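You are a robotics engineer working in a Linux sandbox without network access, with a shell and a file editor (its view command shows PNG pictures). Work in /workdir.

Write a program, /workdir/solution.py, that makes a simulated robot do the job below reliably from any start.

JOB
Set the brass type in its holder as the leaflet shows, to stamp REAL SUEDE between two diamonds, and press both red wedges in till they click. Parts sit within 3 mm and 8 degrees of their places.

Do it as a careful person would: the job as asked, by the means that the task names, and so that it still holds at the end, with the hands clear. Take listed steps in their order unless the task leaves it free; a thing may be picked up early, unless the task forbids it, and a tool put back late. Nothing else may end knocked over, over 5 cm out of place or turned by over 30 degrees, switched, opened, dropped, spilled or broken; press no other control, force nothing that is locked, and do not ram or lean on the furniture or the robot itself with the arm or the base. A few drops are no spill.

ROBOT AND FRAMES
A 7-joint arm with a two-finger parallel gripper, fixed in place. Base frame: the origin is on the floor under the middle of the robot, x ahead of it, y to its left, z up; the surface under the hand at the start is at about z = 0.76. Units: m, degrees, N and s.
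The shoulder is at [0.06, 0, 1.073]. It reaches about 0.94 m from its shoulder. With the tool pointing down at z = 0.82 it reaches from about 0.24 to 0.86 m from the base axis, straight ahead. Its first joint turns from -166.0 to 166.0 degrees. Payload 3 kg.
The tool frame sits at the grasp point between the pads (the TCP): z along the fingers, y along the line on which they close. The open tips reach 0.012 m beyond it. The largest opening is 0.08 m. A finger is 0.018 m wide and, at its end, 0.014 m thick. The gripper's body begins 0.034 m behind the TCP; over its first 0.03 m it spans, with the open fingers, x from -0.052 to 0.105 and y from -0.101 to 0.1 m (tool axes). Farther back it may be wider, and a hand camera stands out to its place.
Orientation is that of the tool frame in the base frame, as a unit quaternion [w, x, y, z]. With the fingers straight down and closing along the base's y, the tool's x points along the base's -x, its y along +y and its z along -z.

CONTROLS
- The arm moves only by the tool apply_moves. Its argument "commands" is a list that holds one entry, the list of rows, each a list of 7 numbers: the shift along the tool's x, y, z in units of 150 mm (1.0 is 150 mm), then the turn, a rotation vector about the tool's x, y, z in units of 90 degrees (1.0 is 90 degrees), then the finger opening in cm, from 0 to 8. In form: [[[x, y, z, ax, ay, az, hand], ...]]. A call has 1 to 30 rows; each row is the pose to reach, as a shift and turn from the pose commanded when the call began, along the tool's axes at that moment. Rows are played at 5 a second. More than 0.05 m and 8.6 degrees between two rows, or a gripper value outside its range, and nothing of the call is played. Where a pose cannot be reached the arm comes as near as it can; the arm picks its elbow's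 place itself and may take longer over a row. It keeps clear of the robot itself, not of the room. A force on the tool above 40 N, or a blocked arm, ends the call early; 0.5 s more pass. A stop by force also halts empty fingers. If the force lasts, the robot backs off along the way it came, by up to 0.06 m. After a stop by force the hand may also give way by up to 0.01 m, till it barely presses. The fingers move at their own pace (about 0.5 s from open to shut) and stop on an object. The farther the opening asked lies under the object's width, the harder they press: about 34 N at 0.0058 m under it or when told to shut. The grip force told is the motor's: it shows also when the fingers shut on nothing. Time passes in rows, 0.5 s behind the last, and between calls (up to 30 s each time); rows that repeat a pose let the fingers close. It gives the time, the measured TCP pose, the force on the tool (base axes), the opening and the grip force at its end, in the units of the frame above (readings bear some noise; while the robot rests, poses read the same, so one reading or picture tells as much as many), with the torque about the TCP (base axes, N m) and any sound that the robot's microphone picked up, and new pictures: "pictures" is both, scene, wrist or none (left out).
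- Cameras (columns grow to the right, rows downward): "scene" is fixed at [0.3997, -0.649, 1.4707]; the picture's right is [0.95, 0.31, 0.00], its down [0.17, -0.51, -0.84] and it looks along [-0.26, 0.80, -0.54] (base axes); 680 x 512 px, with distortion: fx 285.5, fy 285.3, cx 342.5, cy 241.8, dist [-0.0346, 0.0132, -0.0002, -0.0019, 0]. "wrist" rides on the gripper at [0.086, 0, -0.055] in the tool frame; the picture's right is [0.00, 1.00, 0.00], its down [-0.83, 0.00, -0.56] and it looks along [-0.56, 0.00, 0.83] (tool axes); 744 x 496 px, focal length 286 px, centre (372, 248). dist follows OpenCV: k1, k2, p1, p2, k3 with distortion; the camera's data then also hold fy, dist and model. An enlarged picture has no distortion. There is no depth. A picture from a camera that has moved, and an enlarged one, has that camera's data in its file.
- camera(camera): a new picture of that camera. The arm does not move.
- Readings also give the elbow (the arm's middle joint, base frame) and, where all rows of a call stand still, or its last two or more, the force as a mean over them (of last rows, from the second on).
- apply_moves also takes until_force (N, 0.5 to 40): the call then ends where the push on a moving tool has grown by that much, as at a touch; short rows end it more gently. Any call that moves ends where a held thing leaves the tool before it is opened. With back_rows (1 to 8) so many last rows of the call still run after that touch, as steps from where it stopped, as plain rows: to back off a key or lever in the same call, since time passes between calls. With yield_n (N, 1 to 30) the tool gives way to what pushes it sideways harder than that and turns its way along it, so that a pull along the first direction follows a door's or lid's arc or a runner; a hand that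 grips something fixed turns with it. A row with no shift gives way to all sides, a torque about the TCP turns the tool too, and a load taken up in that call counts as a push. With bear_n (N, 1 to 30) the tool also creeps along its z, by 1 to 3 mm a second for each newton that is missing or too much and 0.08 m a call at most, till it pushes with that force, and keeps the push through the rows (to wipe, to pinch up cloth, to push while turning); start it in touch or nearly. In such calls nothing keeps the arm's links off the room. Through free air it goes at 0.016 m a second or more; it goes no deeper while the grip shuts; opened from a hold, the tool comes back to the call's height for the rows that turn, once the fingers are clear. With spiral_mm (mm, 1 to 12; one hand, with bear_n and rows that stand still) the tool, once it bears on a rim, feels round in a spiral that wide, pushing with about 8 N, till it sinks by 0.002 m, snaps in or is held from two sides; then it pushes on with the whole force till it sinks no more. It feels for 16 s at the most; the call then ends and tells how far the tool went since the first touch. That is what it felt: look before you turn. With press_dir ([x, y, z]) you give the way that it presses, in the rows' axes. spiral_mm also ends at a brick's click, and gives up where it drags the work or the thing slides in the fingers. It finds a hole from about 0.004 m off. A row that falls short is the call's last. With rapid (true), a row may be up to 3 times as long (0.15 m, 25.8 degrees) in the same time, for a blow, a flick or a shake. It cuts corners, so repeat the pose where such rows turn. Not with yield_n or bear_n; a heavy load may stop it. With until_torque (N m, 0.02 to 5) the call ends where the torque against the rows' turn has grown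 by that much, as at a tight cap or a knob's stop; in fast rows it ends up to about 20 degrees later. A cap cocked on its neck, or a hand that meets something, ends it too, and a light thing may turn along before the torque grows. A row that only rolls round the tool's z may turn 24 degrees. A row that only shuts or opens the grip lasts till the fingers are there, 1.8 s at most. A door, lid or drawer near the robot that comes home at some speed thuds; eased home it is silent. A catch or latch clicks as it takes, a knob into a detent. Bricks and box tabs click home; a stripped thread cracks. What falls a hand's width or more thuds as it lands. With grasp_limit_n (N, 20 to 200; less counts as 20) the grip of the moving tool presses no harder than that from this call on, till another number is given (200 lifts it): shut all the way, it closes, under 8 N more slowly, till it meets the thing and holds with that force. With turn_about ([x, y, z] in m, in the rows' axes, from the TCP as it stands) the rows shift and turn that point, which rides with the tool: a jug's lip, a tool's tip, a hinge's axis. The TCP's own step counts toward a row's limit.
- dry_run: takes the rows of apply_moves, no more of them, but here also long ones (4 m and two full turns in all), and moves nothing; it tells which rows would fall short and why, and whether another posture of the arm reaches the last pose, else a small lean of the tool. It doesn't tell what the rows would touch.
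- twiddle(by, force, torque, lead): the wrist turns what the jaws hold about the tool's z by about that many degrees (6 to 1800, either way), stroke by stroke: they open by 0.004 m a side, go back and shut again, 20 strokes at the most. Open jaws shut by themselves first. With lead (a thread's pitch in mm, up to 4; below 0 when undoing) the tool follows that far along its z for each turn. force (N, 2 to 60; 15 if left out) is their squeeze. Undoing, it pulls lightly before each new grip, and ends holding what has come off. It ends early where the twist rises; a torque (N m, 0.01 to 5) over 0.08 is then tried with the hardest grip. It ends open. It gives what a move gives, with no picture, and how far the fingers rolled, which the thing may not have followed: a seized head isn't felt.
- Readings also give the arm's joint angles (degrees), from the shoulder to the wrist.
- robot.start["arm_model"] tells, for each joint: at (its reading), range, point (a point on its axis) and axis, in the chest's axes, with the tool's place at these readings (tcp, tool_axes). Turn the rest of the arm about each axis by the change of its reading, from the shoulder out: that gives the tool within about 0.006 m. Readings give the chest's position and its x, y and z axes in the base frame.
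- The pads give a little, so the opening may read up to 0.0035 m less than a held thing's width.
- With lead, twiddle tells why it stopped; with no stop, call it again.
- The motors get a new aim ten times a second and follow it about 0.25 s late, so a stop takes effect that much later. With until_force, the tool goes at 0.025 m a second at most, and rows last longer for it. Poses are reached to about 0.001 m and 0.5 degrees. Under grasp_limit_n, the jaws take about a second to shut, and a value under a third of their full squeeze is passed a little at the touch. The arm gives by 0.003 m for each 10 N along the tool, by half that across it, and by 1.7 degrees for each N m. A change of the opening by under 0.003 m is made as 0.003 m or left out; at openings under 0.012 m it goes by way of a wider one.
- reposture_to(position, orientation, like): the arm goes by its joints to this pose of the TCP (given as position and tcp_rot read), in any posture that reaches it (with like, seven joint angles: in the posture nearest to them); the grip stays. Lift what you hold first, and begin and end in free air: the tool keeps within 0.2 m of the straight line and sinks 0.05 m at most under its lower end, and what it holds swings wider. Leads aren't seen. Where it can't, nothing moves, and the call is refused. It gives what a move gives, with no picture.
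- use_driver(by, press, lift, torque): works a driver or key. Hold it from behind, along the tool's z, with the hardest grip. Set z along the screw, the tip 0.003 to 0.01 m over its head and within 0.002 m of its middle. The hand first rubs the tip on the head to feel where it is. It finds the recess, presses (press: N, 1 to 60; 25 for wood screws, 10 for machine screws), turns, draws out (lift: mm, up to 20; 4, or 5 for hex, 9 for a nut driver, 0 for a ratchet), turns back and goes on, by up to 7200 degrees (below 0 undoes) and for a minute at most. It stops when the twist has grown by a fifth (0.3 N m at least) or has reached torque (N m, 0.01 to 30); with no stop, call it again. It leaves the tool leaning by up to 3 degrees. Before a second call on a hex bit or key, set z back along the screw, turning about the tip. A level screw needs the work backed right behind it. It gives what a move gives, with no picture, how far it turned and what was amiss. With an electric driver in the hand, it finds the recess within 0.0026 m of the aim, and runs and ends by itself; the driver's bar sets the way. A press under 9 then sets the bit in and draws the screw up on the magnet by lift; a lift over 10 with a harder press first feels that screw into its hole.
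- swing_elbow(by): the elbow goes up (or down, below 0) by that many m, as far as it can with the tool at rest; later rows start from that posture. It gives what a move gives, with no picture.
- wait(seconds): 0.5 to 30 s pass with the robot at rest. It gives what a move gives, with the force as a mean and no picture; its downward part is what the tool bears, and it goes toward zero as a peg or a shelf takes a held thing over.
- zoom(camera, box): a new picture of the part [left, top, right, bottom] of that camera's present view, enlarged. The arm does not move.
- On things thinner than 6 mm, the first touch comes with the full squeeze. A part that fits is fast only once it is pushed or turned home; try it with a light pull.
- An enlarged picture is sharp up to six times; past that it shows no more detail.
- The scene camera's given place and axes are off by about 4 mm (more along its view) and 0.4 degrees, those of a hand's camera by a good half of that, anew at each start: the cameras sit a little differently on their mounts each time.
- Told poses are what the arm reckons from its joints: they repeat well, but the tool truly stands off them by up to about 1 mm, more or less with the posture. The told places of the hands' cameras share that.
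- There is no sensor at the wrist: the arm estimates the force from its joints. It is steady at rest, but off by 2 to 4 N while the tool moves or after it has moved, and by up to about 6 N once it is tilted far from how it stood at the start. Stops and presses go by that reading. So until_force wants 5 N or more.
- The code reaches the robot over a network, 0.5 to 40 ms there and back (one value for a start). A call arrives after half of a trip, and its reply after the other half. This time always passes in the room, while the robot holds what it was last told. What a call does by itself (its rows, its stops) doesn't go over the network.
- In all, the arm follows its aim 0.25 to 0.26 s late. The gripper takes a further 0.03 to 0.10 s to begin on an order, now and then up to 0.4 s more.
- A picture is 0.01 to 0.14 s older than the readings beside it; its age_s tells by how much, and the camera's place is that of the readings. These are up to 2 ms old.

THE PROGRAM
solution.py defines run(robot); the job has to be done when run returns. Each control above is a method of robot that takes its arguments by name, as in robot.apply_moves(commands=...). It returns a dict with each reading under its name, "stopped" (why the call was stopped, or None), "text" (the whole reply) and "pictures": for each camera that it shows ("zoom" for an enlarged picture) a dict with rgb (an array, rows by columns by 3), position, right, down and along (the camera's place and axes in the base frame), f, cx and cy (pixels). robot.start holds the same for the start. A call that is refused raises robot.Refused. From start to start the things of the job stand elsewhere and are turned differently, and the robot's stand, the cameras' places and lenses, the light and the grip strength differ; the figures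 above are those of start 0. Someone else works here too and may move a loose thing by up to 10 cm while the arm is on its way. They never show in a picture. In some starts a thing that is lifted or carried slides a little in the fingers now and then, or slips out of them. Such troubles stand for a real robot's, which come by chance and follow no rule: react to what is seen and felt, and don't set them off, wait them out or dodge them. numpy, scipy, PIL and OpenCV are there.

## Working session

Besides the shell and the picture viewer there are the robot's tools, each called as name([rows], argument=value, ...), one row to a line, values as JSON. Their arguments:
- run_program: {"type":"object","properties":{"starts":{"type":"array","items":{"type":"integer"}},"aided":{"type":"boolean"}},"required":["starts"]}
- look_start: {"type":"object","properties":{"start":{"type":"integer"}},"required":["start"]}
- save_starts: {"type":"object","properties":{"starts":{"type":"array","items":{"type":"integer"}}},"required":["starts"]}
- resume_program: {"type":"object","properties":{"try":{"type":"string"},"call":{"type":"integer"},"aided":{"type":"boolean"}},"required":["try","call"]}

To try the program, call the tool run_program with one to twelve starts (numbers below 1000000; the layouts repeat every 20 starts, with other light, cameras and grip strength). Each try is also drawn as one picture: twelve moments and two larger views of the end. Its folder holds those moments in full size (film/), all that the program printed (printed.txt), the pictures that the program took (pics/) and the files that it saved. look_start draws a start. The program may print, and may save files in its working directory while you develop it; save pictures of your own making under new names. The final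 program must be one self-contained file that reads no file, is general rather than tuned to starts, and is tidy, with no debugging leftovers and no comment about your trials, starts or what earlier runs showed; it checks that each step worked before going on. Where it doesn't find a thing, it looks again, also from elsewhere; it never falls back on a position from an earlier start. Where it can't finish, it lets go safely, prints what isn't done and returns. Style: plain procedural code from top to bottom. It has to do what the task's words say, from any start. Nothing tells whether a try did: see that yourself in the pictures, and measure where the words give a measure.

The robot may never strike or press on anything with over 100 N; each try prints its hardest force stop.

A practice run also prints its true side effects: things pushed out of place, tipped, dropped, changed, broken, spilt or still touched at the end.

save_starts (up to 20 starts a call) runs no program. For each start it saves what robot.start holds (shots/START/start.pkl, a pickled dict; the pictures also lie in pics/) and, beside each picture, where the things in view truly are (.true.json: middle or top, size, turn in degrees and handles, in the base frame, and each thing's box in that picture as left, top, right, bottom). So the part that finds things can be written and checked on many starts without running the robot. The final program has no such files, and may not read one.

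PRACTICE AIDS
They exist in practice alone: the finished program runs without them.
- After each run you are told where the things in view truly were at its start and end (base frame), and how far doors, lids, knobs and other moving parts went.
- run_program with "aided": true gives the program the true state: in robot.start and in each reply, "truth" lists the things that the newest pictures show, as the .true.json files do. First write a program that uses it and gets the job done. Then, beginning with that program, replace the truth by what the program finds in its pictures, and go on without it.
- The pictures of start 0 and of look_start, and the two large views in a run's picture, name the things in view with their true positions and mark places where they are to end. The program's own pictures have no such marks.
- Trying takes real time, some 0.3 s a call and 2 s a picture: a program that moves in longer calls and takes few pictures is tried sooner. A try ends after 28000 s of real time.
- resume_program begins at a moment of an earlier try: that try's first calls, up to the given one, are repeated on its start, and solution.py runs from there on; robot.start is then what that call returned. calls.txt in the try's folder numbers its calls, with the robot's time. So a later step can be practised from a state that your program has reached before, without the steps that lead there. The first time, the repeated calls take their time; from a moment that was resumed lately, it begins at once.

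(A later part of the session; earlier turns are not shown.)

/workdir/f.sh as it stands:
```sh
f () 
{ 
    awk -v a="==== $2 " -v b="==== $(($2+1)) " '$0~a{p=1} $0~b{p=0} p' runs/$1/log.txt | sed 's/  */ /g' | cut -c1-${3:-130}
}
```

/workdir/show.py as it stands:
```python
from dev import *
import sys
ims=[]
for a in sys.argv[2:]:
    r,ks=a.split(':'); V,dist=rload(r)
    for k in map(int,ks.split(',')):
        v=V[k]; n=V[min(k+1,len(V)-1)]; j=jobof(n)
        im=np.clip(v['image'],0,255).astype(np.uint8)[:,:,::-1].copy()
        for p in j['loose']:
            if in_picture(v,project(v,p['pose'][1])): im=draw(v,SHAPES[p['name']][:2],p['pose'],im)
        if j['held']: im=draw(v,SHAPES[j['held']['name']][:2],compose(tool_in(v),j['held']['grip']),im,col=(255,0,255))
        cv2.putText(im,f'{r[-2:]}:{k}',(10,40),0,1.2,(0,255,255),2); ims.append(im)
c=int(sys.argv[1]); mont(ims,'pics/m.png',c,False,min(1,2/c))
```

View /workdir/runs/026_start67/film.png

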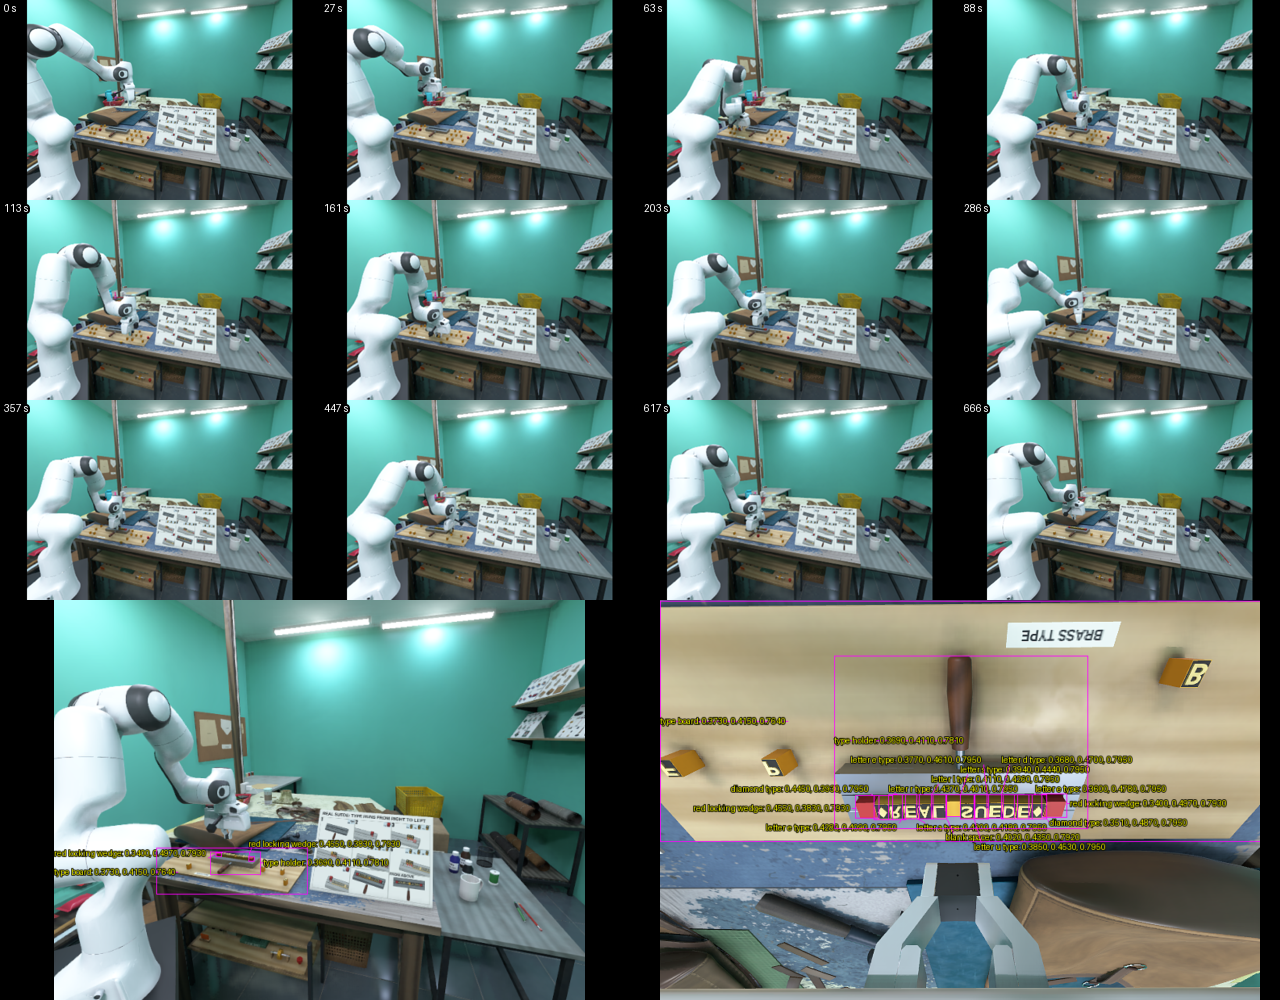

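```bash
cd /workdir; cp solution.py good_v3.py; . ./f.sh; f 026_start66 5 150 | grep -v route
```

```text
 194.1 set_piece ==== 5 L
 194.1 straighten_arm [16, 42, 45, 110, -42, 46, -50] sw -131 p-0
 197.4 inspect -> v61 L[-155.3 29.6 11. ] y0 1.86 
 205.6 pick -> True move [-155.3 29.6 23.5] y45 p0 cost 1.1 open 22 w11.4 
 207.9 check_grip -> v63 True 0.70 [ 0.8 -0.01 12.53] pitch -0.1 
 211.7 let_go [-60.5 -85.5 23.5] y90 p0 F[-1.2, -1.2, 0.0][32, 38, 35, 120, -40, 34, 7] sw -111 p0
 214.9 park -> True L[-59.7 -85.5 11.4] y45 0.00 
 214.9 straighten_arm [28, 32, 40, 122, -35, 38, 3] sw -104 p0
 217.8 inspect -> v65 L[-60.6 -85.5 11. ] y45 1.79 
 226.0 pick -> True set [-63.4 -88.4 23.8] y-1 p0 cost 1.1 open 26 w15.4 
 228.8 check_grip -> v67 True 0.46 [-1.81 0.22 9.69] pitch 2.5 
 228.8 refit_holder -> True 0.69 [ 0. 0.12 -0.22] -45.40 
 228.8 insert -> False 
 232.2 check_grip -> v69 True 0.19 [-2.04 0.22 9.91] pitch 2.4 
 236.9 let_go [ 58.2 -85.4 22.6] y-45 p0 F[-5.2, 0.2, 2.8][53, 26, 4, 131, -4, 23, 105] sw -11 p0
 240.3 park -> True L[ 60.3 -85.3 11.2] y-1 0.00 
 240.3 straighten_arm [53, 20, 4, 132, -3, 28, 105] sw -8 p0
 241.1 inspect -> v71 L[ 62. -84.9 11. ] y-1 1.79 
 249.0 pick -> True set [ 58. -84.8 23.8] y-46 p0 cost 1.1 open 26 w15.4 
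 251.4 check_grip -> v73 True 0.44 [-4.34 -0.03 11.15] pitch 2.1 
 251.4 refit_holder -> True 0.69 [ 0. 0.29 -0.2 ] -45.37 
 258.5 let_go [13.7 -0.1 36.7] y-45 p2 F[-2.6, 0.4, 3.5][54, 35, 6, 112, -2, 33, 105] sw -17 p2
 261.5 sits_in_place -> v75 True 0.80 [-0.86 0.32 0.19] 
```

run_program(starts=[70,73,75,76,77,98,99,21])

```text
start 70: the program ran to its end; ended at 505 s after 445 calls; force stops 0; side effects: none; picture: runs/027_start70/film.png
truly, at the start (base frame, m): diamond type middle [0.385, 0.708, 0.781], turned -45.0 degrees; letter r type middle [0.572, 0.335, 0.781], turned -45.0 degrees; letter e type middle [0.292, 0.615, 0.781], turned -45.0 degrees; letter l type middle [0.416, 0.678, 0.781], turned -45.0 degrees; blank spacer middle [0.609, 0.315, 0.778], turned -29.0 degrees; letter s type middle [0.627, 0.4, 0.781], turned 38.0 degrees; letter u type middle [0.338, 0.661, 0.781], turned -45.0 degrees; letter e type middle [0.308, 0.692, 0.781], turned -45.0 degrees; letter d type middle [0.541, 0.365, 0.781], turned -45.0 degrees; letter e type middle [0.665, 0.428, 0.781], turned -45.0 degrees; diamond type middle [0.635, 0.458, 0.781], turned -45.0 degrees; red locking wedge middle [0.369, 0.631, 0.779], turned -45.0 degrees; red locking wedge middle [0.677, 0.339, 0.777], turned -20.0 degrees; letter o type middle [0.633, 0.274, 0.781], turned -45.0 degrees; letter p type middle [0.588, 0.412, 0.781], turned -45.0 degrees; letter f type middle [0.649, 0.351, 0.781], turned -45.0 degrees
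truly, at the end (base frame, m): diamond type middle [0.456, 0.594, 0.795], turned -45.0 degrees; letter r type middle [0.542, 0.508, 0.795], turned -45.0 degrees; letter e type middle [0.482, 0.568, 0.795], turned -45.0 degrees; letter a type middle [0.525, 0.525, 0.795], turned -45.0 degrees; letter l type middle [0.517, 0.533, 0.795], turned -45.0 degrees; blank spacer middle [0.508, 0.541, 0.792], turned 135.0 degrees; letter s type middle [0.5, 0.55, 0.795], turned -45.0 degrees; letter u type middle [0.491, 0.559, 0.795], turned -45.0 degrees; letter e type middle [0.465, 0.585, 0.795], turned -45.0 degrees; letter d type middle [0.473, 0.576, 0.795], turned -45.0 degrees; letter e type middle [0.534, 0.516, 0.795], turned -45.0 degrees; diamond type middle [0.55, 0.499, 0.795], turned 135.0 degrees; red locking wedge middle [0.561, 0.489, 0.793], turned -135.0 degrees; red locking wedge middle [0.446, 0.604, 0.793], turned -45.0 degrees; type holder middle [0.474, 0.517, 0.781], turned -45.0 degrees; type board middle [0.479, 0.521, 0.764], turned -45.0 degrees
Done: the row is set and both wedges have clicked.

start 73: the program ran to its end; ended at 633 s after 549 calls; force stops 0; side effects: none; picture: runs/027_start73/film.png
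truly, at the start (base frame, m): diamond type middle [0.244, 0.637, 0.781], turned -45.0 degrees; letter r type middle [0.431, 0.264, 0.781], turned -45.0 degrees; letter e type middle [0.151, 0.544, 0.781], turned -45.0 degrees; letter a type middle [0.136, 0.651, 0.781], turned -45.0 degrees; letter l type middle [0.274, 0.607, 0.781], turned -45.0 degrees; blank spacer middle [0.583, 0.295, 0.778], turned -50.0 degrees; letter s type middle [0.477, 0.31, 0.781], turned -45.0 degrees; letter u type middle [0.197, 0.59, 0.781], turned -45.0 degrees; letter e type middle [0.167, 0.621, 0.781], turned -45.0 degrees; letter d type middle [0.415, 0.302, 0.781], turned 162.0 degrees; letter e type middle [0.524, 0.357, 0.781], turned -45.0 degrees; diamond type middle [0.494, 0.387, 0.781], turned -45.0 degrees; red locking wedge middle [0.228, 0.56, 0.779], turned -45.0 degrees; red locking wedge middle [0.538, 0.25, 0.779], turned -45.0 degrees; letter b type middle [0.181, 0.513, 0.781], turned -45.0 degrees; type holder middle [0.333, 0.446, 0.781], turned -45.0 degrees
truly, at the end (base frame, m): diamond type middle [0.315, 0.523, 0.795], turned 135.0 degrees; letter r type middle [0.4, 0.438, 0.795], turned -45.0 degrees; letter e type middle [0.324, 0.514, 0.795], turned -45.0 degrees; letter a type middle [0.383, 0.455, 0.795], turned -45.0 degrees; letter l type middle [0.375, 0.463, 0.795], turned -45.0 degrees; blank spacer middle [0.366, 0.472, 0.792], turned -45.0 degrees; letter s type middle [0.358, 0.48, 0.795], turned -45.0 degrees; letter u type middle [0.349, 0.489, 0.795], turned -45.0 degrees; letter e type middle [0.392, 0.446, 0.795], turned -45.0 degrees; letter d type middle [0.332, 0.506, 0.795], turned -45.0 degrees; letter e type middle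 [0.341, 0.497, 0.795], turned -45.0 degrees; diamond type middle [0.409, 0.429, 0.795], turned 135.0 degrees; red locking wedge middle [0.42, 0.418, 0.793], turned -135.0 degrees; red locking wedge middle [0.305, 0.533, 0.793], turned 135.0 degrees; type holder middle [0.333, 0.446, 0.781], turned -45.0 degrees; type board middle [0.337, 0.451, 0.764], turned -45.0 degrees
Done: the row is set and both wedges have clicked.

start 75: the program ran to its end; ended at 675 s after 593 calls; force stops 0; side effects: none; picture: runs/027_start75/film.png
truly, at the start (base frame, m): diamond type middle [0.201, 0.656, 0.781], turned 126.0 degrees; letter r type middle [0.406, 0.31, 0.781], turned 99.0 degrees; letter e type middle [0.115, 0.579, 0.781], turned -45.0 degrees; letter a type middle [0.106, 0.703, 0.781], turned -41.0 degrees; letter l type middle [0.239, 0.642, 0.781], turned -45.0 degrees; blank spacer middle [0.409, 0.204, 0.766], turned -103.0 degrees; letter s type middle [0.442, 0.346, 0.781], turned -45.0 degrees; letter u type middle [0.162, 0.626, 0.781], turned -45.0 degrees; letter e type middle [0.135, 0.669, 0.781], turned 77.0 degrees; letter d type middle [0.356, 0.34, 0.781], turned -132.0 degrees; letter e type middle [0.488, 0.393, 0.781], turned -45.0 degrees; diamond type middle [0.458, 0.423, 0.781], turned -45.0 degrees; red locking wedge middle [0.192, 0.595, 0.779], turned -45.0 degrees; red locking wedge middle [0.503, 0.285, 0.779], turned -45.0 degrees; letter b type middle [0.145, 0.549, 0.781], turned -45.0 degrees
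truly, at the end (base frame, m): diamond type middle [0.279, 0.558, 0.795], turned 135.0 degrees; letter r type middle [0.366, 0.472, 0.795], turned -45.0 degrees; letter e type middle [0.305, 0.533, 0.795], turned -45.0 degrees; letter a type middle [0.348, 0.49, 0.795], turned -45.0 degrees; letter l type middle [0.339, 0.499, 0.795], turned -45.0 degrees; blank spacer middle [0.331, 0.507, 0.792], turned -45.0 degrees; letter s type middle [0.322, 0.516, 0.795], turned -45.0 degrees; letter u type middle [0.314, 0.524, 0.795], turned -45.0 degrees; letter e type middle [0.288, 0.55, 0.795], turned -45.0 degrees; letter d type middle [0.297, 0.541, 0.795], turned -45.0 degrees; letter e type middle [0.357, 0.481, 0.795], turned -45.0 degrees; diamond type middle [0.374, 0.464, 0.795], turned -45.0 degrees; red locking wedge middle [0.384, 0.453, 0.793], turned -135.0 degrees; red locking wedge middle [0.269, 0.568, 0.793], turned 45.0 degrees; type holder middle [0.298, 0.482, 0.781], turned -45.0 degrees; type board middle [0.302, 0.486, 0.764], turned -45.0 degrees
Done: the row is set and both wedges have clicked.

start 76: the program ran to its end; ended at 546 s after 469 calls; force stops 0; side effects: none; picture: runs/027_start76/film.png
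truly, at the start (base frame, m): diamond type middle [0.279, 0.531, 0.781], turned -45.0 degrees; letter r type middle [0.466, 0.158, 0.781], turned -45.0 degrees; letter e type middle [0.186, 0.462, 0.781], turned -106.0 degrees; letter a type middle [0.172, 0.545, 0.781], turned -45.0 degrees; letter l type middle [0.31, 0.501, 0.781], turned -45.0 degrees; blank spacer middle [0.631, 0.231, 0.778], turned -108.0 degrees; letter s type middle [0.513, 0.204, 0.781], turned -45.0 degrees; letter u type middle [0.233, 0.484, 0.781], turned -45.0 degrees; letter e type middle [0.202, 0.515, 0.781], turned -45.0 degrees; letter d type middle [0.436, 0.188, 0.781], turned -45.0 degrees; letter e type middle [0.559, 0.251, 0.781], turned -45.0 degrees; diamond type middle [0.542, 0.288, 0.781], turned 83.0 degrees; red locking wedge middle [0.263, 0.454, 0.779], turned -45.0 degrees; red locking wedge middle [0.577, 0.164, 0.777], turned 148.0 degrees; letter o type middle [0.527, 0.097, 0.781], turned -45.0 degrees; letter p type middle [0.482, 0.235, 0.781], turned -45.0 degrees
truly, at the end (base frame, m): diamond type middle [0.35, 0.416, 0.795], turned 135.0 degrees; letter r type middle [0.436, 0.33, 0.795], turned -45.0 degrees; letter e type middle [0.359, 0.408, 0.795], turned -45.0 degrees; letter a type middle [0.418, 0.348, 0.795], turned -45.0 degrees; letter l type middle [0.41, 0.356, 0.795], turned -45.0 degrees; blank spacer middle [0.401, 0.365, 0.792], turned 135.0 degrees; letter s type middle [0.393, 0.374, 0.795], turned -45.0 degrees; letter u type middle [0.384, 0.382, 0.795], turned -45.0 degrees; letter e type middle [0.376, 0.39, 0.795], turned -45.0 degrees; letter d type middle [0.368, 0.399, 0.795], turned -45.0 degrees; letter e type middle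 [0.427, 0.34, 0.795], turned -45.0 degrees; diamond type middle [0.445, 0.321, 0.795], turned 135.0 degrees; red locking wedge middle [0.455, 0.312, 0.793], turned -135.0 degrees; red locking wedge middle [0.34, 0.427, 0.793], turned -135.0 degrees; type holder middle [0.368, 0.34, 0.781], turned -45.0 degrees; type board middle [0.373, 0.344, 0.764], turned -45.0 degrees
Done: the row is set and both wedges have clicked.

start 77: the program ran to its end; ended at 1021 s after 913 calls; force stops 2, the hardest at 40 N; side effects: none; picture: runs/027_start77/film.png
truly, at the start (base frame, m): diamond type middle [0.279, 0.602, 0.781], turned -45.0 degrees; letter r type middle [0.485, 0.231, 0.781], turned 43.0 degrees; letter e type middle [0.203, 0.513, 0.781], turned 45.0 degrees; letter a type middle [0.172, 0.616, 0.781], turned -45.0 degrees; letter l type middle [0.309, 0.571, 0.781], turned -45.0 degrees; blank spacer middle [0.313, 0.335, 0.778], turned 7.0 degrees; letter s type middle [0.528, 0.284, 0.781], turned 130.0 degrees; letter u type middle [0.255, 0.554, 0.781], turned 120.0 degrees; letter e type middle [0.202, 0.586, 0.781], turned -45.0 degrees; letter d type middle [0.451, 0.27, 0.781], turned -170.0 degrees; letter e type middle [0.571, 0.327, 0.781], turned -10.0 degrees; diamond type middle [0.529, 0.352, 0.781], turned -45.0 degrees; red locking wedge middle [0.282, 0.52, 0.777], turned 153.0 degrees; red locking wedge middle [0.573, 0.214, 0.779], turned -45.0 degrees; letter p type middle [0.482, 0.306, 0.781], turned -45.0 degrees; letter o type middle [0.527, 0.168, 0.781], turned -45.0 degrees
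truly, at the end (base frame, m): diamond type middle [0.285, 0.435, 0.781], turned 142.0 degrees; letter r type middle [0.436, 0.401, 0.795], turned -45.0 degrees; letter e type middle [0.359, 0.479, 0.795], turned -45.0 degrees; letter a type middle [0.419, 0.418, 0.795], turned -45.0 degrees; letter l type middle [0.411, 0.427, 0.795], turned -45.0 degrees; blank spacer middle [0.402, 0.436, 0.792], turned -45.0 degrees; letter s type middle [0.393, 0.445, 0.795], turned -45.0 degrees; letter u type middle [0.385, 0.453, 0.795], turned -45.0 degrees; letter e type middle [0.428, 0.41, 0.795], turned -45.0 degrees; letter d type middle [0.368, 0.47, 0.795], turned -45.0 degrees; letter e type middle [0.376, 0.462, 0.795], turned -45.0 degrees; diamond type middle [0.445, 0.393, 0.795], turned -45.0 degrees; red locking wedge middle [0.34, 0.498, 0.793], turned 45.0 degrees; red locking wedge middle [0.455, 0.383, 0.793], turned 135.0 degrees; type holder middle [0.368, 0.411, 0.781], turned -45.0 degrees; type board middle [0.373, 0.415, 0.764], turned -45.0 degrees
Not done: piece 13 from the right (diamond) does not sit well.

start 98: the program ran to its end; ended at 582 s after 531 calls; force stops 0; side effects: none; picture: runs/027_start98/film.png
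truly, at the start (base frame, m): diamond type middle [0.404, 0.666, 0.781], turned 104.0 degrees; letter r type middle [0.607, 0.299, 0.781], turned -45.0 degrees; letter e type middle [0.327, 0.579, 0.781], turned -45.0 degrees; letter a type middle [0.313, 0.687, 0.781], turned -45.0 degrees; letter l type middle [0.451, 0.642, 0.781], turned -45.0 degrees; blank spacer middle [0.571, 0.287, 0.778], turned -159.0 degrees; letter s type middle [0.654, 0.346, 0.781], turned -45.0 degrees; letter u type middle [0.374, 0.626, 0.781], turned -45.0 degrees; letter e type middle [0.344, 0.656, 0.781], turned -45.0 degrees; letter d type middle [0.577, 0.33, 0.781], turned -45.0 degrees; letter e type middle [0.701, 0.392, 0.781], turned -45.0 degrees; diamond type middle [0.67, 0.423, 0.781], turned -45.0 degrees; red locking wedge middle [0.404, 0.595, 0.779], turned -45.0 degrees; red locking wedge middle [0.708, 0.291, 0.777], turned 53.0 degrees; letter o type middle [0.668, 0.238, 0.781], turned -45.0 degrees; letter f type middle [0.684, 0.315, 0.781], turned -45.0 degrees
truly, at the end (base frame, m): diamond type middle [0.492, 0.558, 0.795], turned -45.0 degrees; letter r type middle [0.578, 0.472, 0.795], turned -45.0 degrees; letter e type middle [0.501, 0.549, 0.795], turned -45.0 degrees; letter a type middle [0.561, 0.489, 0.795], turned -45.0 degrees; letter l type middle [0.552, 0.498, 0.795], turned -45.0 degrees; blank spacer middle [0.544, 0.506, 0.792], turned 135.0 degrees; letter s type middle [0.535, 0.515, 0.795], turned -45.0 degrees; letter u type middle [0.526, 0.523, 0.795], turned -45.0 degrees; letter e type middle [0.569, 0.48, 0.795], turned -45.0 degrees; letter d type middle [0.509, 0.541, 0.795], turned -45.0 degrees; letter e type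 middle [0.518, 0.532, 0.795], turned -45.0 degrees; diamond type middle [0.586, 0.463, 0.795], turned 135.0 degrees; red locking wedge middle [0.596, 0.453, 0.793], turned -135.0 degrees; red locking wedge middle [0.482, 0.568, 0.793], turned -45.0 degrees; type holder middle [0.51, 0.482, 0.781], turned -45.0 degrees; type board middle [0.514, 0.486, 0.764], turned -45.0 degrees
Done: the row is set and both wedges have clicked.

start 99: the program ran to its end; ended at 518 s after 472 calls; force stops 0; side effects: none; picture: runs/027_start99/film.png
truly, at the start (base frame, m): diamond type middle [0.314, 0.637, 0.781], turned -45.0 degrees; letter r type middle [0.501, 0.264, 0.781], turned -45.0 degrees; letter e type middle [0.221, 0.544, 0.781], turned -45.0 degrees; letter a type middle [0.207, 0.64, 0.781], turned -23.0 degrees; letter l type middle [0.345, 0.622, 0.781], turned -8.0 degrees; blank spacer middle [0.583, 0.415, 0.778], turned -161.0 degrees; letter s type middle [0.548, 0.311, 0.781], turned -45.0 degrees; letter u type middle [0.268, 0.591, 0.781], turned -45.0 degrees; letter e type middle [0.237, 0.621, 0.781], turned -45.0 degrees; letter d type middle [0.471, 0.294, 0.781], turned -45.0 degrees; letter e type middle [0.595, 0.357, 0.781], turned -45.0 degrees; diamond type middle [0.564, 0.388, 0.781], turned -45.0 degrees; red locking wedge middle [0.298, 0.56, 0.779], turned -45.0 degrees; red locking wedge middle [0.609, 0.25, 0.779], turned -45.0 degrees; letter b type middle [0.252, 0.513, 0.781], turned -45.0 degrees
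truly, at the end (base frame, m): diamond type middle [0.385, 0.523, 0.795], turned -45.0 degrees; letter r type middle [0.472, 0.436, 0.795], turned -45.0 degrees; letter e type middle [0.411, 0.497, 0.795], turned -45.0 degrees; letter a type middle [0.454, 0.454, 0.795], turned -45.0 degrees; letter l type middle [0.445, 0.463, 0.795], turned -45.0 degrees; blank spacer middle [0.436, 0.472, 0.792], turned -45.0 degrees; letter s type middle [0.428, 0.48, 0.795], turned -45.0 degrees; letter u type middle [0.42, 0.489, 0.795], turned -45.0 degrees; letter e type middle [0.394, 0.514, 0.795], turned -45.0 degrees; letter d type middle [0.402, 0.506, 0.795], turned -45.0 degrees; letter e type middle [0.463, 0.445, 0.795], turned -45.0 degrees; diamond type middle [0.48, 0.428, 0.795], turned 135.0 degrees; red locking wedge middle [0.49, 0.418, 0.793], turned -135.0 degrees; red locking wedge middle [0.375, 0.533, 0.793], turned -45.0 degrees; type holder middle [0.404, 0.446, 0.781], turned -45.0 degrees; type board middle [0.408, 0.451, 0.764], turned -45.0 degrees
Done: the row is set and both wedges have clicked.

start 21: the program ran to its end; ended at 897 s after 743 calls; force stops 0; side effects: none; picture: runs/027_start21/film.png
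truly, at the start (base frame, m): diamond type middle [0.35, 0.672, 0.781], turned -45.0 degrees; letter r type middle [0.537, 0.299, 0.781], turned -45.0 degrees; letter e type middle [0.262, 0.6, 0.781], turned 171.0 degrees; letter a type middle [0.243, 0.687, 0.781], turned -45.0 degrees; letter l type middle [0.361, 0.636, 0.781], turned -112.0 degrees; blank spacer middle [0.57, 0.399, 0.778], turned 36.0 degrees; letter s type middle [0.583, 0.346, 0.781], turned -45.0 degrees; letter u type middle [0.303, 0.626, 0.781], turned -45.0 degrees; letter e type middle [0.27, 0.635, 0.781], turned -133.0 degrees; letter d type middle [0.518, 0.332, 0.781], turned 147.0 degrees; letter e type middle [0.63, 0.392, 0.781], turned -45.0 degrees; diamond type middle [0.6, 0.423, 0.781], turned -45.0 degrees; red locking wedge middle [0.32, 0.591, 0.777], turned 0.0 degrees; red locking wedge middle [0.64, 0.272, 0.777], turned -12.0 degrees; letter p type middle [0.553, 0.376, 0.781], turned -45.0 degrees; letter o type middle [0.598, 0.238, 0.781], turned -45.0 degrees
truly, at the end (base frame, m): diamond type middle [0.421, 0.558, 0.795], turned -45.0 degrees; letter r type middle [0.507, 0.471, 0.795], turned -45.0 degrees; letter e type middle [0.498, 0.48, 0.795], turned -45.0 degrees; letter a type middle [0.49, 0.489, 0.795], turned -45.0 degrees; letter l type middle [0.481, 0.497, 0.795], turned -45.0 degrees; blank spacer middle [0.473, 0.506, 0.792], turned -45.0 degrees; letter s type middle [0.464, 0.515, 0.795], turned -45.0 degrees; letter u type middle [0.456, 0.523, 0.795], turned -45.0 degrees; letter e type middle [0.447, 0.532, 0.795], turned -45.0 degrees; letter d type middle [0.438, 0.54, 0.795], turned -45.0 degrees; letter e type middle [0.429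, 0.549, 0.795], turned -45.0 degrees; diamond type middle [0.516, 0.463, 0.795], turned 135.0 degrees; red locking wedge middle [0.411, 0.568, 0.793], turned 135.0 degrees; red locking wedge middle [0.526, 0.453, 0.793], turned -45.0 degrees; type holder middle [0.439, 0.482, 0.781], turned -45.0 degrees; type board middle [0.443, 0.486, 0.764], turned -45.0 degrees
Done: the row is set and both wedges have clicked.
```

```bash
cd /workdir; python3 odd2.py 027_start77; . ./f.sh; f 027_start77 12 190 | grep -v -e route -e straighten; f 027_start77 13 190 | grep -v -e route -e straighten
```

```text
## 027_start77 1020.7  end 14
   0 wedge:.s
   1 diamond:.s
   2 R:.s
   3 E:.s
   4 A:.s
   5 L:.m.s[stopped in row 2: the force on the tool]
   6 spacer:..s
   7 S:.s[stopped in row 1: the force on the tool][unseated]S.s
   8 U:.s
   9 E:.s[unseated]S0S~..s
   10 D:.s[unseated]S..m0S.s
   11 E:0S.s
   12 diamond:.m.s
   13 wedge:.mr.t~.s[unseated]S.s.s.s.s.sS????[unseated][row 12]
 615.4 set_piece ==== 12 diamond
 619.1 inspect -> v188 diamond[-197.9 29.8 11. ] y0 1.83 
 628.0 pick -> True move [-197.9 29.8 23.5] y45 p0 cost 1.1 open 22 w11.2 
 631.5 check_grip -> v190 True 0.77 [-1.18 -0.04 11.67] pitch 0.4 
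 635.4 let_go [-59.2 -82.2 23.3] y0 p-0 F[-0.3, 0.9, 5.2][47, 22, 11, 139, -13, 19, 70] sw -30 p0
 638.6 park -> True diamond[-60. -83.4 10.6] y-45 0.00 
 641.6 inspect -> v192 diamond[-58. -82.7 11. ] y135 1.74 
 650.7 pick -> True set [-60.8 -79.9 23.8] y90 p-0 cost 1.1 open 26 w15.2 
 655.5 check_grip -> v194 True 0.77 [ 2.94 -0.04 12.4 ] pitch 0.9 
 655.5 refit_holder -> True 0.76 [0. 0.52 0.18] -44.88 
 662.0 let_go [-70.5 -0.5 38.5] y135 p0 F[-0.8, 3.8, 1.4][27, 34, 31, 121, -33, 33, -53] sw -90 p1
 665.1 sits_in_place -> v196 True 0.94 [ 0.69 -0.11 0.07] 
 668.9 check_row -> None [-0.7 -0.5 -0.2 -0. -0.4 -0.1 0.1 -0.2 -0.1 0.1 -0.5 -0.3 -0.8] 
 668.9 set_piece ==== 13 wedge
 673.5 inspect -> v201 wedge[-139.3 -24.7 8. ] up[0.9 0.4 0. ] 1.42 
 683.3 pick -> True move [-139.3 -24.7 17.5] y-21 p0 cost 1.1 open 26 w15.2 
 683.3 within_reach -> no [-60.2 -82.4 17.1] y180 p0 
 688.4 check_grip -> v203 True 0.78 [-1.85 0.01 8.7 ] pitch -89.0 
 692.6 let_go [-60.2 -82.1 17.8] y135 p0 F[-1.0, 1.7, 4.0][14, 32, 40, 136, -48, 28, -41] sw -123 p0
 696.1 park -> True wedge[-60.3 -82.6 7.9] up[-1. 0. -0.] 0.00 
 699.0 inspect -> v205 wedge[-61.4 -82.3 8. ] up[-1. -0. -0.] 1.26 
 707.8 pick -> True tip [-69.2 -82.4 17.2] y135 p39 cost 5.6 open 26 w15.6 
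 716.4 check_grip -> v207 True 0.82 [1.34 0.03 9.82] pitch -50.5 
 720.5 let_go [-64.1 -86.7 21.5] y0 p-34 F[-0.8, 1.2, 5.0][127, 41, -55, 145, -19, 2, 100] sw 194 p-34
 724.1 park -> True wedge[-60.3 -82.6 10.1] y135 0.00 
 736.4 inspect -> v209 wedge[-63. -86.8 10.2] y135 1.39 
 744.8 pick -> True set [-64.4 -85.4 23.8] y90 p-0 cost 1.1 open 26 w15.2 
 747.0 check_grip -> v211 True 0.90 [ 0.49 0.01 11.75] pitch 0.5 
 747.0 refit_holder -> True 0.71 [0.25 0.87 0.24] -44.90 
 751.2 note_reading -> stopped in row 6: TOUCH | None | F[-0.5, 1.8, -0.5] w15.2 [-82.2 0.4 48.4] 
 753.3 check_grip -> v213 True 0.89 [ 0.46 0.01 11.76] pitch 0.5 
 753.3 refit_holder -> True 0.77 [0.25 0.64 0.32] -45.03 
 757.4 note_reading -> stopped in row 6: TOUCH | None | F[-1.2, 0.5, 2.9] w15.2 [-81.9 0.6 48.1] 
 759.6 check_grip -> v215 True 0.89 [ 0.46 0.01 11.76] pitch 0.5 
 759.6 refit_holder -> True 0.77 [0.25 0.8 0.34] -44.93 
 764.2 let_go [-81.9 0.2 38. ] y135 p1 F[-0.8, 1.8, 2.2][46, 30, 14, 122, -15, 30, -64] sw -38 p0
 767.3 sits_in_place -> v217 False 0.88 [2.19 0.47 2.12] 
 779.7 survey -> v226 n=5 B[-155.5 -100.1 11. ] y-0 1.86; wedge[-82. 1.7 24.2] y90 1.17; P[153.9 -34.2 11. ] y0 1.85; F[239.8 -34.4 11. ] y0 1.83; O[ 283. -100.2 11. ] y-180 1.85 
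 785.2 inspect -> v226 wedge[-81.7 0. 24.2] y90 1.13 
 795.0 pick -> True set [-79.7 0. 37.8] y-45 p-0 cost 1.2 open 26 w15.6 
 801.1 check_grip -> v228 True 0.87 [ 1.04 0.01 11.49] pitch 0.5 
 801.1 refit_holder -> True 0.73 [0.25 0.77 0.02] -44.87 
 805.2 note_reading -> stopped in row 5: TOUCH | None | F[-2.3, 1.5, 3.0] w15.6 [-82.5 0.9 47.9] 
 807.6 check_grip -> v230 True 0.88 [ 1.04 0.01 11.49] pitch 0.5 
 807.6 refit_holder -> True 0.77 [0.25 0.65 0.11] -44.89 
 811.4 note_reading -> stopped in row 5: TOUCH | None | F[-2.3, 0.2, 3.4] w15.6 [-82.6 -0. 47.9] 
 813.4 check_grip -> v232 True 0.87 [ 1.04 0.01 11.49] pitch 0.5 
 813.4 refit_holder -> True 0.77 [0.25 0.55 0.04] -44.93 
 817.3 note_reading -> stopped in row 5: TOUCH | None | F[-2.7, 3.1, 2.8] w15.6 [-83.1 -0.2 47.6] 
 819.6 check_grip -> v234 True 0.87 [ 1.04 0.02 11.49] pitch 0.5 
 819.6 refit_holder -> True 0.77 [ 0.25 0.7 -0.02] -44.87 
 824.0 note_reading -> stopped in row 6: TOUCH | None | F[-0.9, 0.9, 3.2] w15.6 [-82.2 0.2 47.5] 
 825.2 insert -> False 
 827.9 check_grip -> v236 True 0.87 [ 1.04 0.02 11.49] pitch 0.5 
 832.0 let_go [-62.4 -83.4 23.3] y135 p-0 F[-0.2, 0.7, 6.5][22, 28, 34, 137, -39, 24, -47] sw -96 p0
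 835.6 park -> True wedge[-60.5 -83.4 10.2] y0 0.00 
 836.9 inspect -> v238 wedge[-61. -83.4 10.2] y90 1.39 
 845.4 pick -> True set [-63. -83.4 23.8] y135 p-0 cost 1.1 open 26 w15.6 
 847.0 check_grip -> v240 True 0.88 [ 1.94 -0.02 12.41] pitch 0.3 
 847.0 refit_holder -> True 0.71 [0.25 0.8 0.1 ] -45.05 
 852.1 note_reading -> stopped in row 6: TOUCH | None | F[-0.2, 0.8, 3.2] w15.6 [-82.4 0. 47.6] 
 854.5 check_grip -> v242 True 0.90 [ 1.92 -0.02 12.43] pitch 0.3 
 854.5 refit_holder -> True 0.73 [0.25 0.75 0.29] -44.94 
 858.3 note_reading -> stopped in row 4: TOUCH | None | F[-0.4, 2.3, 3.8] w15.6 [-83.6 -0.4 47.2] 
 860.6 check_grip -> v244 True 0.89 [ 1.92 -0.02 12.43] pitch 0.3 
 860.6 refit_holder -> True 0.75 [0.25 0.65 0.15] -44.96 
 865.1 note_reading -> stopped in row 7: TOUCH | None | F[-0.9, 0.9, 2.4] w15.6 [-83.7 0.9 47.4] 
 867.4 check_grip -> v246 True 0.89 [ 1.92 -0.02 12.43] pitch 0.3 
 867.4 refit_holder -> True 0.73 [0.25 0.7 0.07] -44.95 
 872.5 note_reading -> stopped in row 7: TOUCH | None | F[0.0, -0.1, 3.4] w15.6 [-83.1 1. 47.3] 
 873.6 insert -> False 
 875.6 check_grip -> v248 True 0.90 [ 1.91 -0.02 12.43] pitch 0.3 
 879.5 let_go [-61.9 -83.4 23.6] y135 p-0 F[-2.2, 1.2, 3.6][22, 28, 34, 137, -38, 24, -47] sw -94 p0
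 882.8 park -> True wedge[-60.3 -83.5 10.1] y0 0.00 
 884.0 inspect -> v250 wedge[-59.5 -83.6 10.2] y90 1.39 
 892.7 pick -> True set [-61.5 -83.6 23.8] y135 p-0 cost 1.1 open 26 w15.6 
 894.3 check_grip -> v252 True 0.87 [ 1.62 0.04 12.27] pitch 0.5 
 894.3 refit_holder -> True 0.73 [0.25 0.77 0.03] -44.88 
 898.8 note_reading -> stopped in row 6: TOUCH | None | F[0.1, 1.0, 2.7] w15.6 [-83.7 0.8 48.1] 
 901.0 check_grip -> v254 True 0.87 [ 1.53 0.04 12.34] pitch 0.4 
 901.0 refit_holder -> True 0.78 [0.25 0.96 0.04] -44.93 
 905.1 note_reading -> stopped in row 6: TOUCH | None | F[0.0, 0.6, 1.6] w15.6 [-83.4 -0.1 48. ] 
 908.5 check_grip -> v256 True 0.85 [ 1.61 0.04 12.27] pitch 0.5 
 908.5 refit_holder -> True 0.74 [0.25 0.67 0.1 ] -44.90 
 912.9 note_reading -> stopped in row 6: TOUCH | None | F[-2.2, 0.4, 2.7] w15.6 [-83.1 0.3 47.4] 
 914.9 check_grip -> v258 True 0.88 [ 1.53 0.04 12.35] pitch 0.4 
 914.9 refit_holder -> True 0.74 [0.25 0.84 0.17] -44.87 
 919.0 note_reading -> stopped in row 7: TOUCH | None | F[-1.6, -1.3, 3.3] w15.6 [-83.2 0.2 47.6] 
 920.2 insert -> False 
 922.1 check_grip -> v260 True 0.88 [ 1.58 0.04 12.29] pitch 0.5 
 926.2 note_reading -> stopped in row 5: TOUCH | None | F[-1.6, 2.9, 2.7] w15.6 [-61.1 -83.6 23.6] 
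 926.2 let_go [-61.1 -83.6 23.6] y135 p0 F[-1.6, 2.9, 2.7][22, 27, 33, 137, -38, 24, -48] sw -94 p0
 930.4 park -> True wedge[-60.5 -83.5 10. ] y-0 0.00 
 931.2 inspect -> v262 wedge[-59.3 -83.9 10.2] y90 1.40 
 940.5 pick -> True set [-61.3 -83.9 23.8] y135 p-0 cost 1.1 open 26 w15.6 
 942.1 check_grip -> v264 True 0.84 [ 0.8 -0.05 13.06] pitch 0.6 
 942.1 refit_holder -> True 0.73 [0.25 0.76 0.14] -44.81 
 946.4 note_reading -> stopped in row 6: TOUCH | None | F[-0.4, 1.1, 1.9] w15.6 [-81.6 0.4 48. ] 
 948.7 check_grip -> v266 True 0.86 [ 0.8 -0.06 13.06] pitch 0.6 
 948.7 refit_holder -> True 0.77 [0.25 0.67 0.09] -44.91 
 953.1 note_reading -> stopped in row 6: TOUCH | None | F[-0.6, 2.4, 3.3] w15.6 [-81.8 0.8 47.9] 
 955.5 check_grip -> v268 True 0.86 [ 0.79 -0.05 13.07] pitch 0.6 
 955.5 refit_holder -> True 0.75 [0.25 0.67 0.21] -44.92 
 959.6 note_reading -> stopped in row 7: TOUCH | None | F[-0.8, 0.1, 2.9] w15.6 [-82.5 -0.2 47.6] 
 962.0 check_grip -> v270 True 0.86 [ 0.78 -0.05 13.08] pitch 0.6 
 962.0 refit_holder -> True 0.73 [0.25 0.67 0.16] -44.92 
 965.8 note_reading -> stopped in row 4: TOUCH | None | F[-2.8, 0.8, 3.0] w15.6 [-82.6 -0.1 47.7] 
 967.0 insert -> False 
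 968.9 check_grip -> v272 True 0.87 [ 0.78 -0.05 13.08] pitch 0.6 
 972.8 let_go [-60. -82.2 24.3] y135 p0 F[-0.4, 0.4, 3.8][23, 27, 33, 137, -38, 25, -48] sw -92 p0
 976.1 park -> True wedge[-60.4 -83.4 10. ] y0 0.00 
 976.9 inspect -> v274 wedge[-58.4 -82.5 10.2] y-180 1.40 
 986.1 pick -> True set [-60.4 -82.5 23.8] y135 p-0 cost 1.1 open 26 w15.2 
 988.1 check_grip -> v276 True 0.91 [ 1.53 0.02 12.27] pitch 0.0 
 988.1 refit_holder -> True 0.75 [0.25 0.82 0.21] -44.94 
 993.5 let_go [-82.9 0.1 38.5] y136 p-0 F[-1.1, 1.6, 2.7][26, 35, 34, 120, -34, 35, -52] sw -100 p0
 996.4 sits_in_place -> v278 True 0.56 [-0.88 0.58 2.25] 
1003.8 note_reading -> None | snap | F[-3.2, -3.2, 14.2] w0.0 [-84.1 0.2 47.7] 
1006.1 press_wedge -> True 
1016.6 survey -> v287 n=5 B[-155. -99.9 11. ] y-0 1.86; diamond[-75.7 -82.1 11. ] y-173 1.84; P[154.3 -33.8 11. ] y-0 1.84; F[240.3 -33.9 11. ] y-0 1.84; O[ 283.1 -100. 11. ] y-180 1.85 
1016.6 restore P[154.1 -34.2 10.8] y-0 1.84
1016.6 restore F[240.1 -34.2 10.8] y1 1.82
1016.6 restore O[ 283.1 -100.3 10.8] y-180 1.86
1016.6 restore B[-154.9 -99.9 10.8] y-0 1.86
1020.7 sits_in_place -> v290 False 0.23 [ 0.73 -0.87 0.02] 
1020.7 check_row -> 12 [-0.4 -0.2 0. 0.2 -0.1 0.1 0.3 -0.1 0. 0.3 0.4 0.7 -0.8 -0.9] 
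1020.7 end 14
```

```bash
cd /workdir && . ./f.sh; for k in 5 7 9 10; do f 027_start77 $k 220 | grep -v -e route -e straighten; done; python3 show.py 3 027_start77:196,211,217,226,234,246,264,276,278
```

```text
 196.9 set_piece ==== 5 L
 200.8 inspect -> v57 L[-155. 29.9 11. ] y0 1.83 
 209.1 pick -> True move [-155. 29.9 23.5] y45 p0 cost 1.1 open 22 w11.2 
 211.6 check_grip -> v59 True 0.74 [-1.61 -0.08 12.03] pitch 0.5 
 215.6 let_go [-60.4 -82.8 24. ] y0 p0 F[-0.7, -0.4, 4.3][40, 23, 18, 138, -20, 20, 75] sw -47 p0
 218.8 park -> True L[-60.1 -83.2 10.9] y-45 0.00 
 221.8 inspect -> v61 L[-58.7 -82.7 11. ] y-45 1.78 
 230.0 pick -> True set [-61.5 -79.9 23.8] y90 p-0 cost 1.1 open 26 w15.2 
 232.8 check_grip -> v63 True 0.71 [ 3.23 0.01 11.66] pitch 0.7 
 232.8 refit_holder -> True 0.74 [0. 0.36 0.15] -44.77 
 239.3 let_go [13.3 0.4 37.3] y136 p0 F[-3.2, 1.9, 4.9][11, 35, 38, 124, -40, 34, -57] sw -112 p1
 240.2 note_reading -> stopped in row 2: the force on the tool passed its limit at 40 N (the readings are from after the stop) | None | F[-1.7, 1.0, 2.2] w22.4 [13.9 0.5 37.4] 
 241.5 sits_in_place -> v65 True 0.82 [-0.35 0.68 0.05] 
 271.6 set_piece ==== 7 S
 273.5 inspect -> v73 S[204.7 -18.6 11. ] y175 1.75 
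 281.9 pick -> True set [208.7 -19. 23.8] y130 p0 cost 1.1 open 26 w15.2 
 288.4 check_grip -> v75 True 0.72 [-5.54 -0.05 11.36] pitch 0.9 
 288.4 refit_holder -> True 0.73 [0. 0.34 0.17] -44.95 
 294.7 let_go [-11.8 0.2 37.6] y-45 p1 F[-2.6, 3.2, 4.1][46, 28, 7, 125, -5, 27, 102] sw -19 p1
 295.5 note_reading -> stopped in row 1: the force on the tool passed its limit at 40 N (the readings are from after the stop) | None | F[-2.6, 1.1, 4.7] w25.2 [-11.8 -0. 37.4] 
 296.9 sits_in_place -> v77 False 0.73 [-2.27 -0.25 0.02] 
 308.8 survey -> v92 n=11 wedge[-138.2 -23.4 8. ] up[0.9 0.4 0. ] 1.34; diamond[-197.4 32.6 11. ] y0 1.84; B[-154.7 -99.7 11. ] y-0 1.86; U[-180.6 -18.5 11. ] y165 1.84; E[-188.7 -83.7 11. ] y90 1.86; S[-7.3 1. 25. ] y0 
 314.5 inspect -> v92 S[-8.7 -0.2 25. ] y0 1.75 
 322.1 pick -> True set [-12.7 -0.2 37.8] y-45 p-0 cost 1.0 open 26 w15.2 
 323.1 check_grip -> v94 True 0.69 [-5.17 0.16 11.21] pitch 1.4 
 323.1 refit_holder -> True 0.72 [0. 0.36 0.23] -44.94 
 329.4 let_go [-11.5 0.1 38.3] y-45 p1 F[-0.7, 2.4, 4.0][45, 27, 8, 126, -5, 27, 102] sw -22 p1
 332.5 sits_in_place -> v96 True 0.72 [-1.8 -0.05 -0.05] 
 361.4 set_piece ==== 9 E
 364.6 inspect -> v102 E[201.5 41.7 11. ] y35 1.72 
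 372.8 pick -> True set [198.2 39.4 23.8] y-10 p-0 cost 1.1 open 26 w15.2 
 376.4 check_grip -> v104 True 0.69 [-6.07 -0.02 11.94] pitch 0.6 
 376.4 refit_holder -> True 0.70 [0. 0.38 0.4 ] -44.90 
 382.7 let_go [-37. 0.2 37.9] y-44 p0 F[-1.6, 3.7, 4.9][51, 28, 5, 124, -5, 28, 104] sw -14 p1
 385.7 sits_in_place -> v106 False 0.74 [-2.61 0.06 -0.08] 
 397.6 survey -> v118 n=9 wedge[-138. -23.3 8. ] up[0.9 0.4 0. ] 1.35; diamond[-197.5 32.9 11. ] y0 1.83; B[-154.8 -99.4 11. ] y-0 1.85; E[-188.8 -83.4 11. ] y90 1.87; E[-30.7 -4.1 35. ] y2 1.63; P[154.2 -33.8 11. ] y-0 
 405.1 inspect -> v118 None 
 420.8 survey -> v130 n=9 wedge[-138.5 -23.7 8. ] up[0.9 0.4 0. ] 1.36; diamond[-197.8 32.4 11. ] y0 1.83; B[-155.2 -99.7 11. ] y-0 1.87; E[-189.1 -83.7 11. ] y90 1.87; E[-30. -5.5 35.7] y-1 1.40; P[154.1 -34.3 11. ] y-0
 433.4 inspect -> v130 E[-29.9 0.2 25. ] y0 1.91 
 435.6 inspect -> v131 E[-29.9 0.3 25. ] y0 1.82 
 443.2 pick -> True set [-33.9 0.3 37.8] y135 p0 cost 1.0 open 26 w15.2 
 445.2 check_grip -> v133 True 0.65 [ 2.36 0.03 12.69] pitch 0.8 
 445.2 refit_holder -> True 0.79 [0. 0.66 0.26] -44.88 
 451.6 let_go [-34. 0.5 38.7] y135 p1 F[-2.0, 1.8, 4.4][38, 29, 17, 124, -18, 30, -66] sw -45 p1
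 454.7 sits_in_place -> v135 True 0.83 [-0.05 0.43 -0.1 ] 
 454.7 set_piece ==== 10 D
 457.0 inspect -> v136 D[158.5 -82. 11. ] y-125 1.63 
 465.3 pick -> True set [160.7 -78.7 23.8] y191 p-0 cost 1.1 open 26 w15.2 
 473.7 check_grip -> v138 True 0.68 [-4.27 0.06 11.73] pitch 0.8 
 473.7 refit_holder -> True 0.69 [0. 0.31 0.39] -44.95 
 479.9 let_go [-47.6 0.9 38. ] y-45 p1 F[-0.7, 2.6, 4.4][61, 28, -3, 124, 5, 28, 99] sw 9 p1
 483.0 sits_in_place -> v140 False 0.73 [-2.44 0.39 0.03] 
 499.1 survey -> v151 n=9 wedge[-138.2 -23.6 8. ] up[0.9 0.4 0. ] 1.35; diamond[-197.6 32.5 11. ] y-0 1.83; B[-154.9 -99.7 11. ] y-0 1.86; E[-188.8 -83.7 11. ] y90 1.87; E[-30.1 -10.7 48.2] y0 1.51; D[-43.8 1.2 25.2] y-0
 505.6 inspect -> v151 D[-42.4 0.6 25. ] y-0 1.83 
 507.6 inspect -> v153 D[-42.6 0.7 25. ] y-0 1.81 
 515.5 pick -> True move [-47.6 0.7 37.5] y135 p0 cost 4.8 open 26 w15.2 
 522.4 check_grip -> v155 True 0.70 [ 4.32 -0.03 11.29] pitch 1.0 
 526.6 let_go [-56.1 -79. 23. ] y-0 p0 F[-1.1, 2.3, 5.8][81, 24, -17, 138, 20, 20, 46] sw 46 p0
 529.8 park -> True D[-60.1 -83.1 10.6] y-135 0.00 
 532.2 inspect -> v157 None 
 543.0 survey -> v168 n=8 wedge[-138.3 -23.6 8. ] up[0.9 0.4 0. ] 1.35; diamond[-197.7 32.5 11. ] y-0 1.83; B[-155. -99.8 11. ] y-0 1.86; E[-188.9 -83.8 11. ] y90 1.86; D[-59.6 -81.1 11. ] y-135 1.84; P[154.5 -33.7 11. ]
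 547.8 inspect -> v168 D[-60.6 -83.3 11. ] y-135 1.79 
 555.9 pick -> True set [-57.7 -80.5 23.8] y-0 p-0 cost 1.1 open 26 w15.2 
 560.2 check_grip -> v170 True 0.67 [ 2.1 -0.02 12.12] pitch 0.7 
 560.2 refit_holder -> True 0.81 [0. 0.85 0.38] -44.84 
 566.6 let_go [-44.9 0.1 38.4] y135 p0 F[-3.3, 1.0, 3.0][53, 28, 4, 124, -4, 28, -75] sw -10 p1
 569.5 sits_in_place -> v172 True 0.88 [0.82 0.37 0.01] 
```

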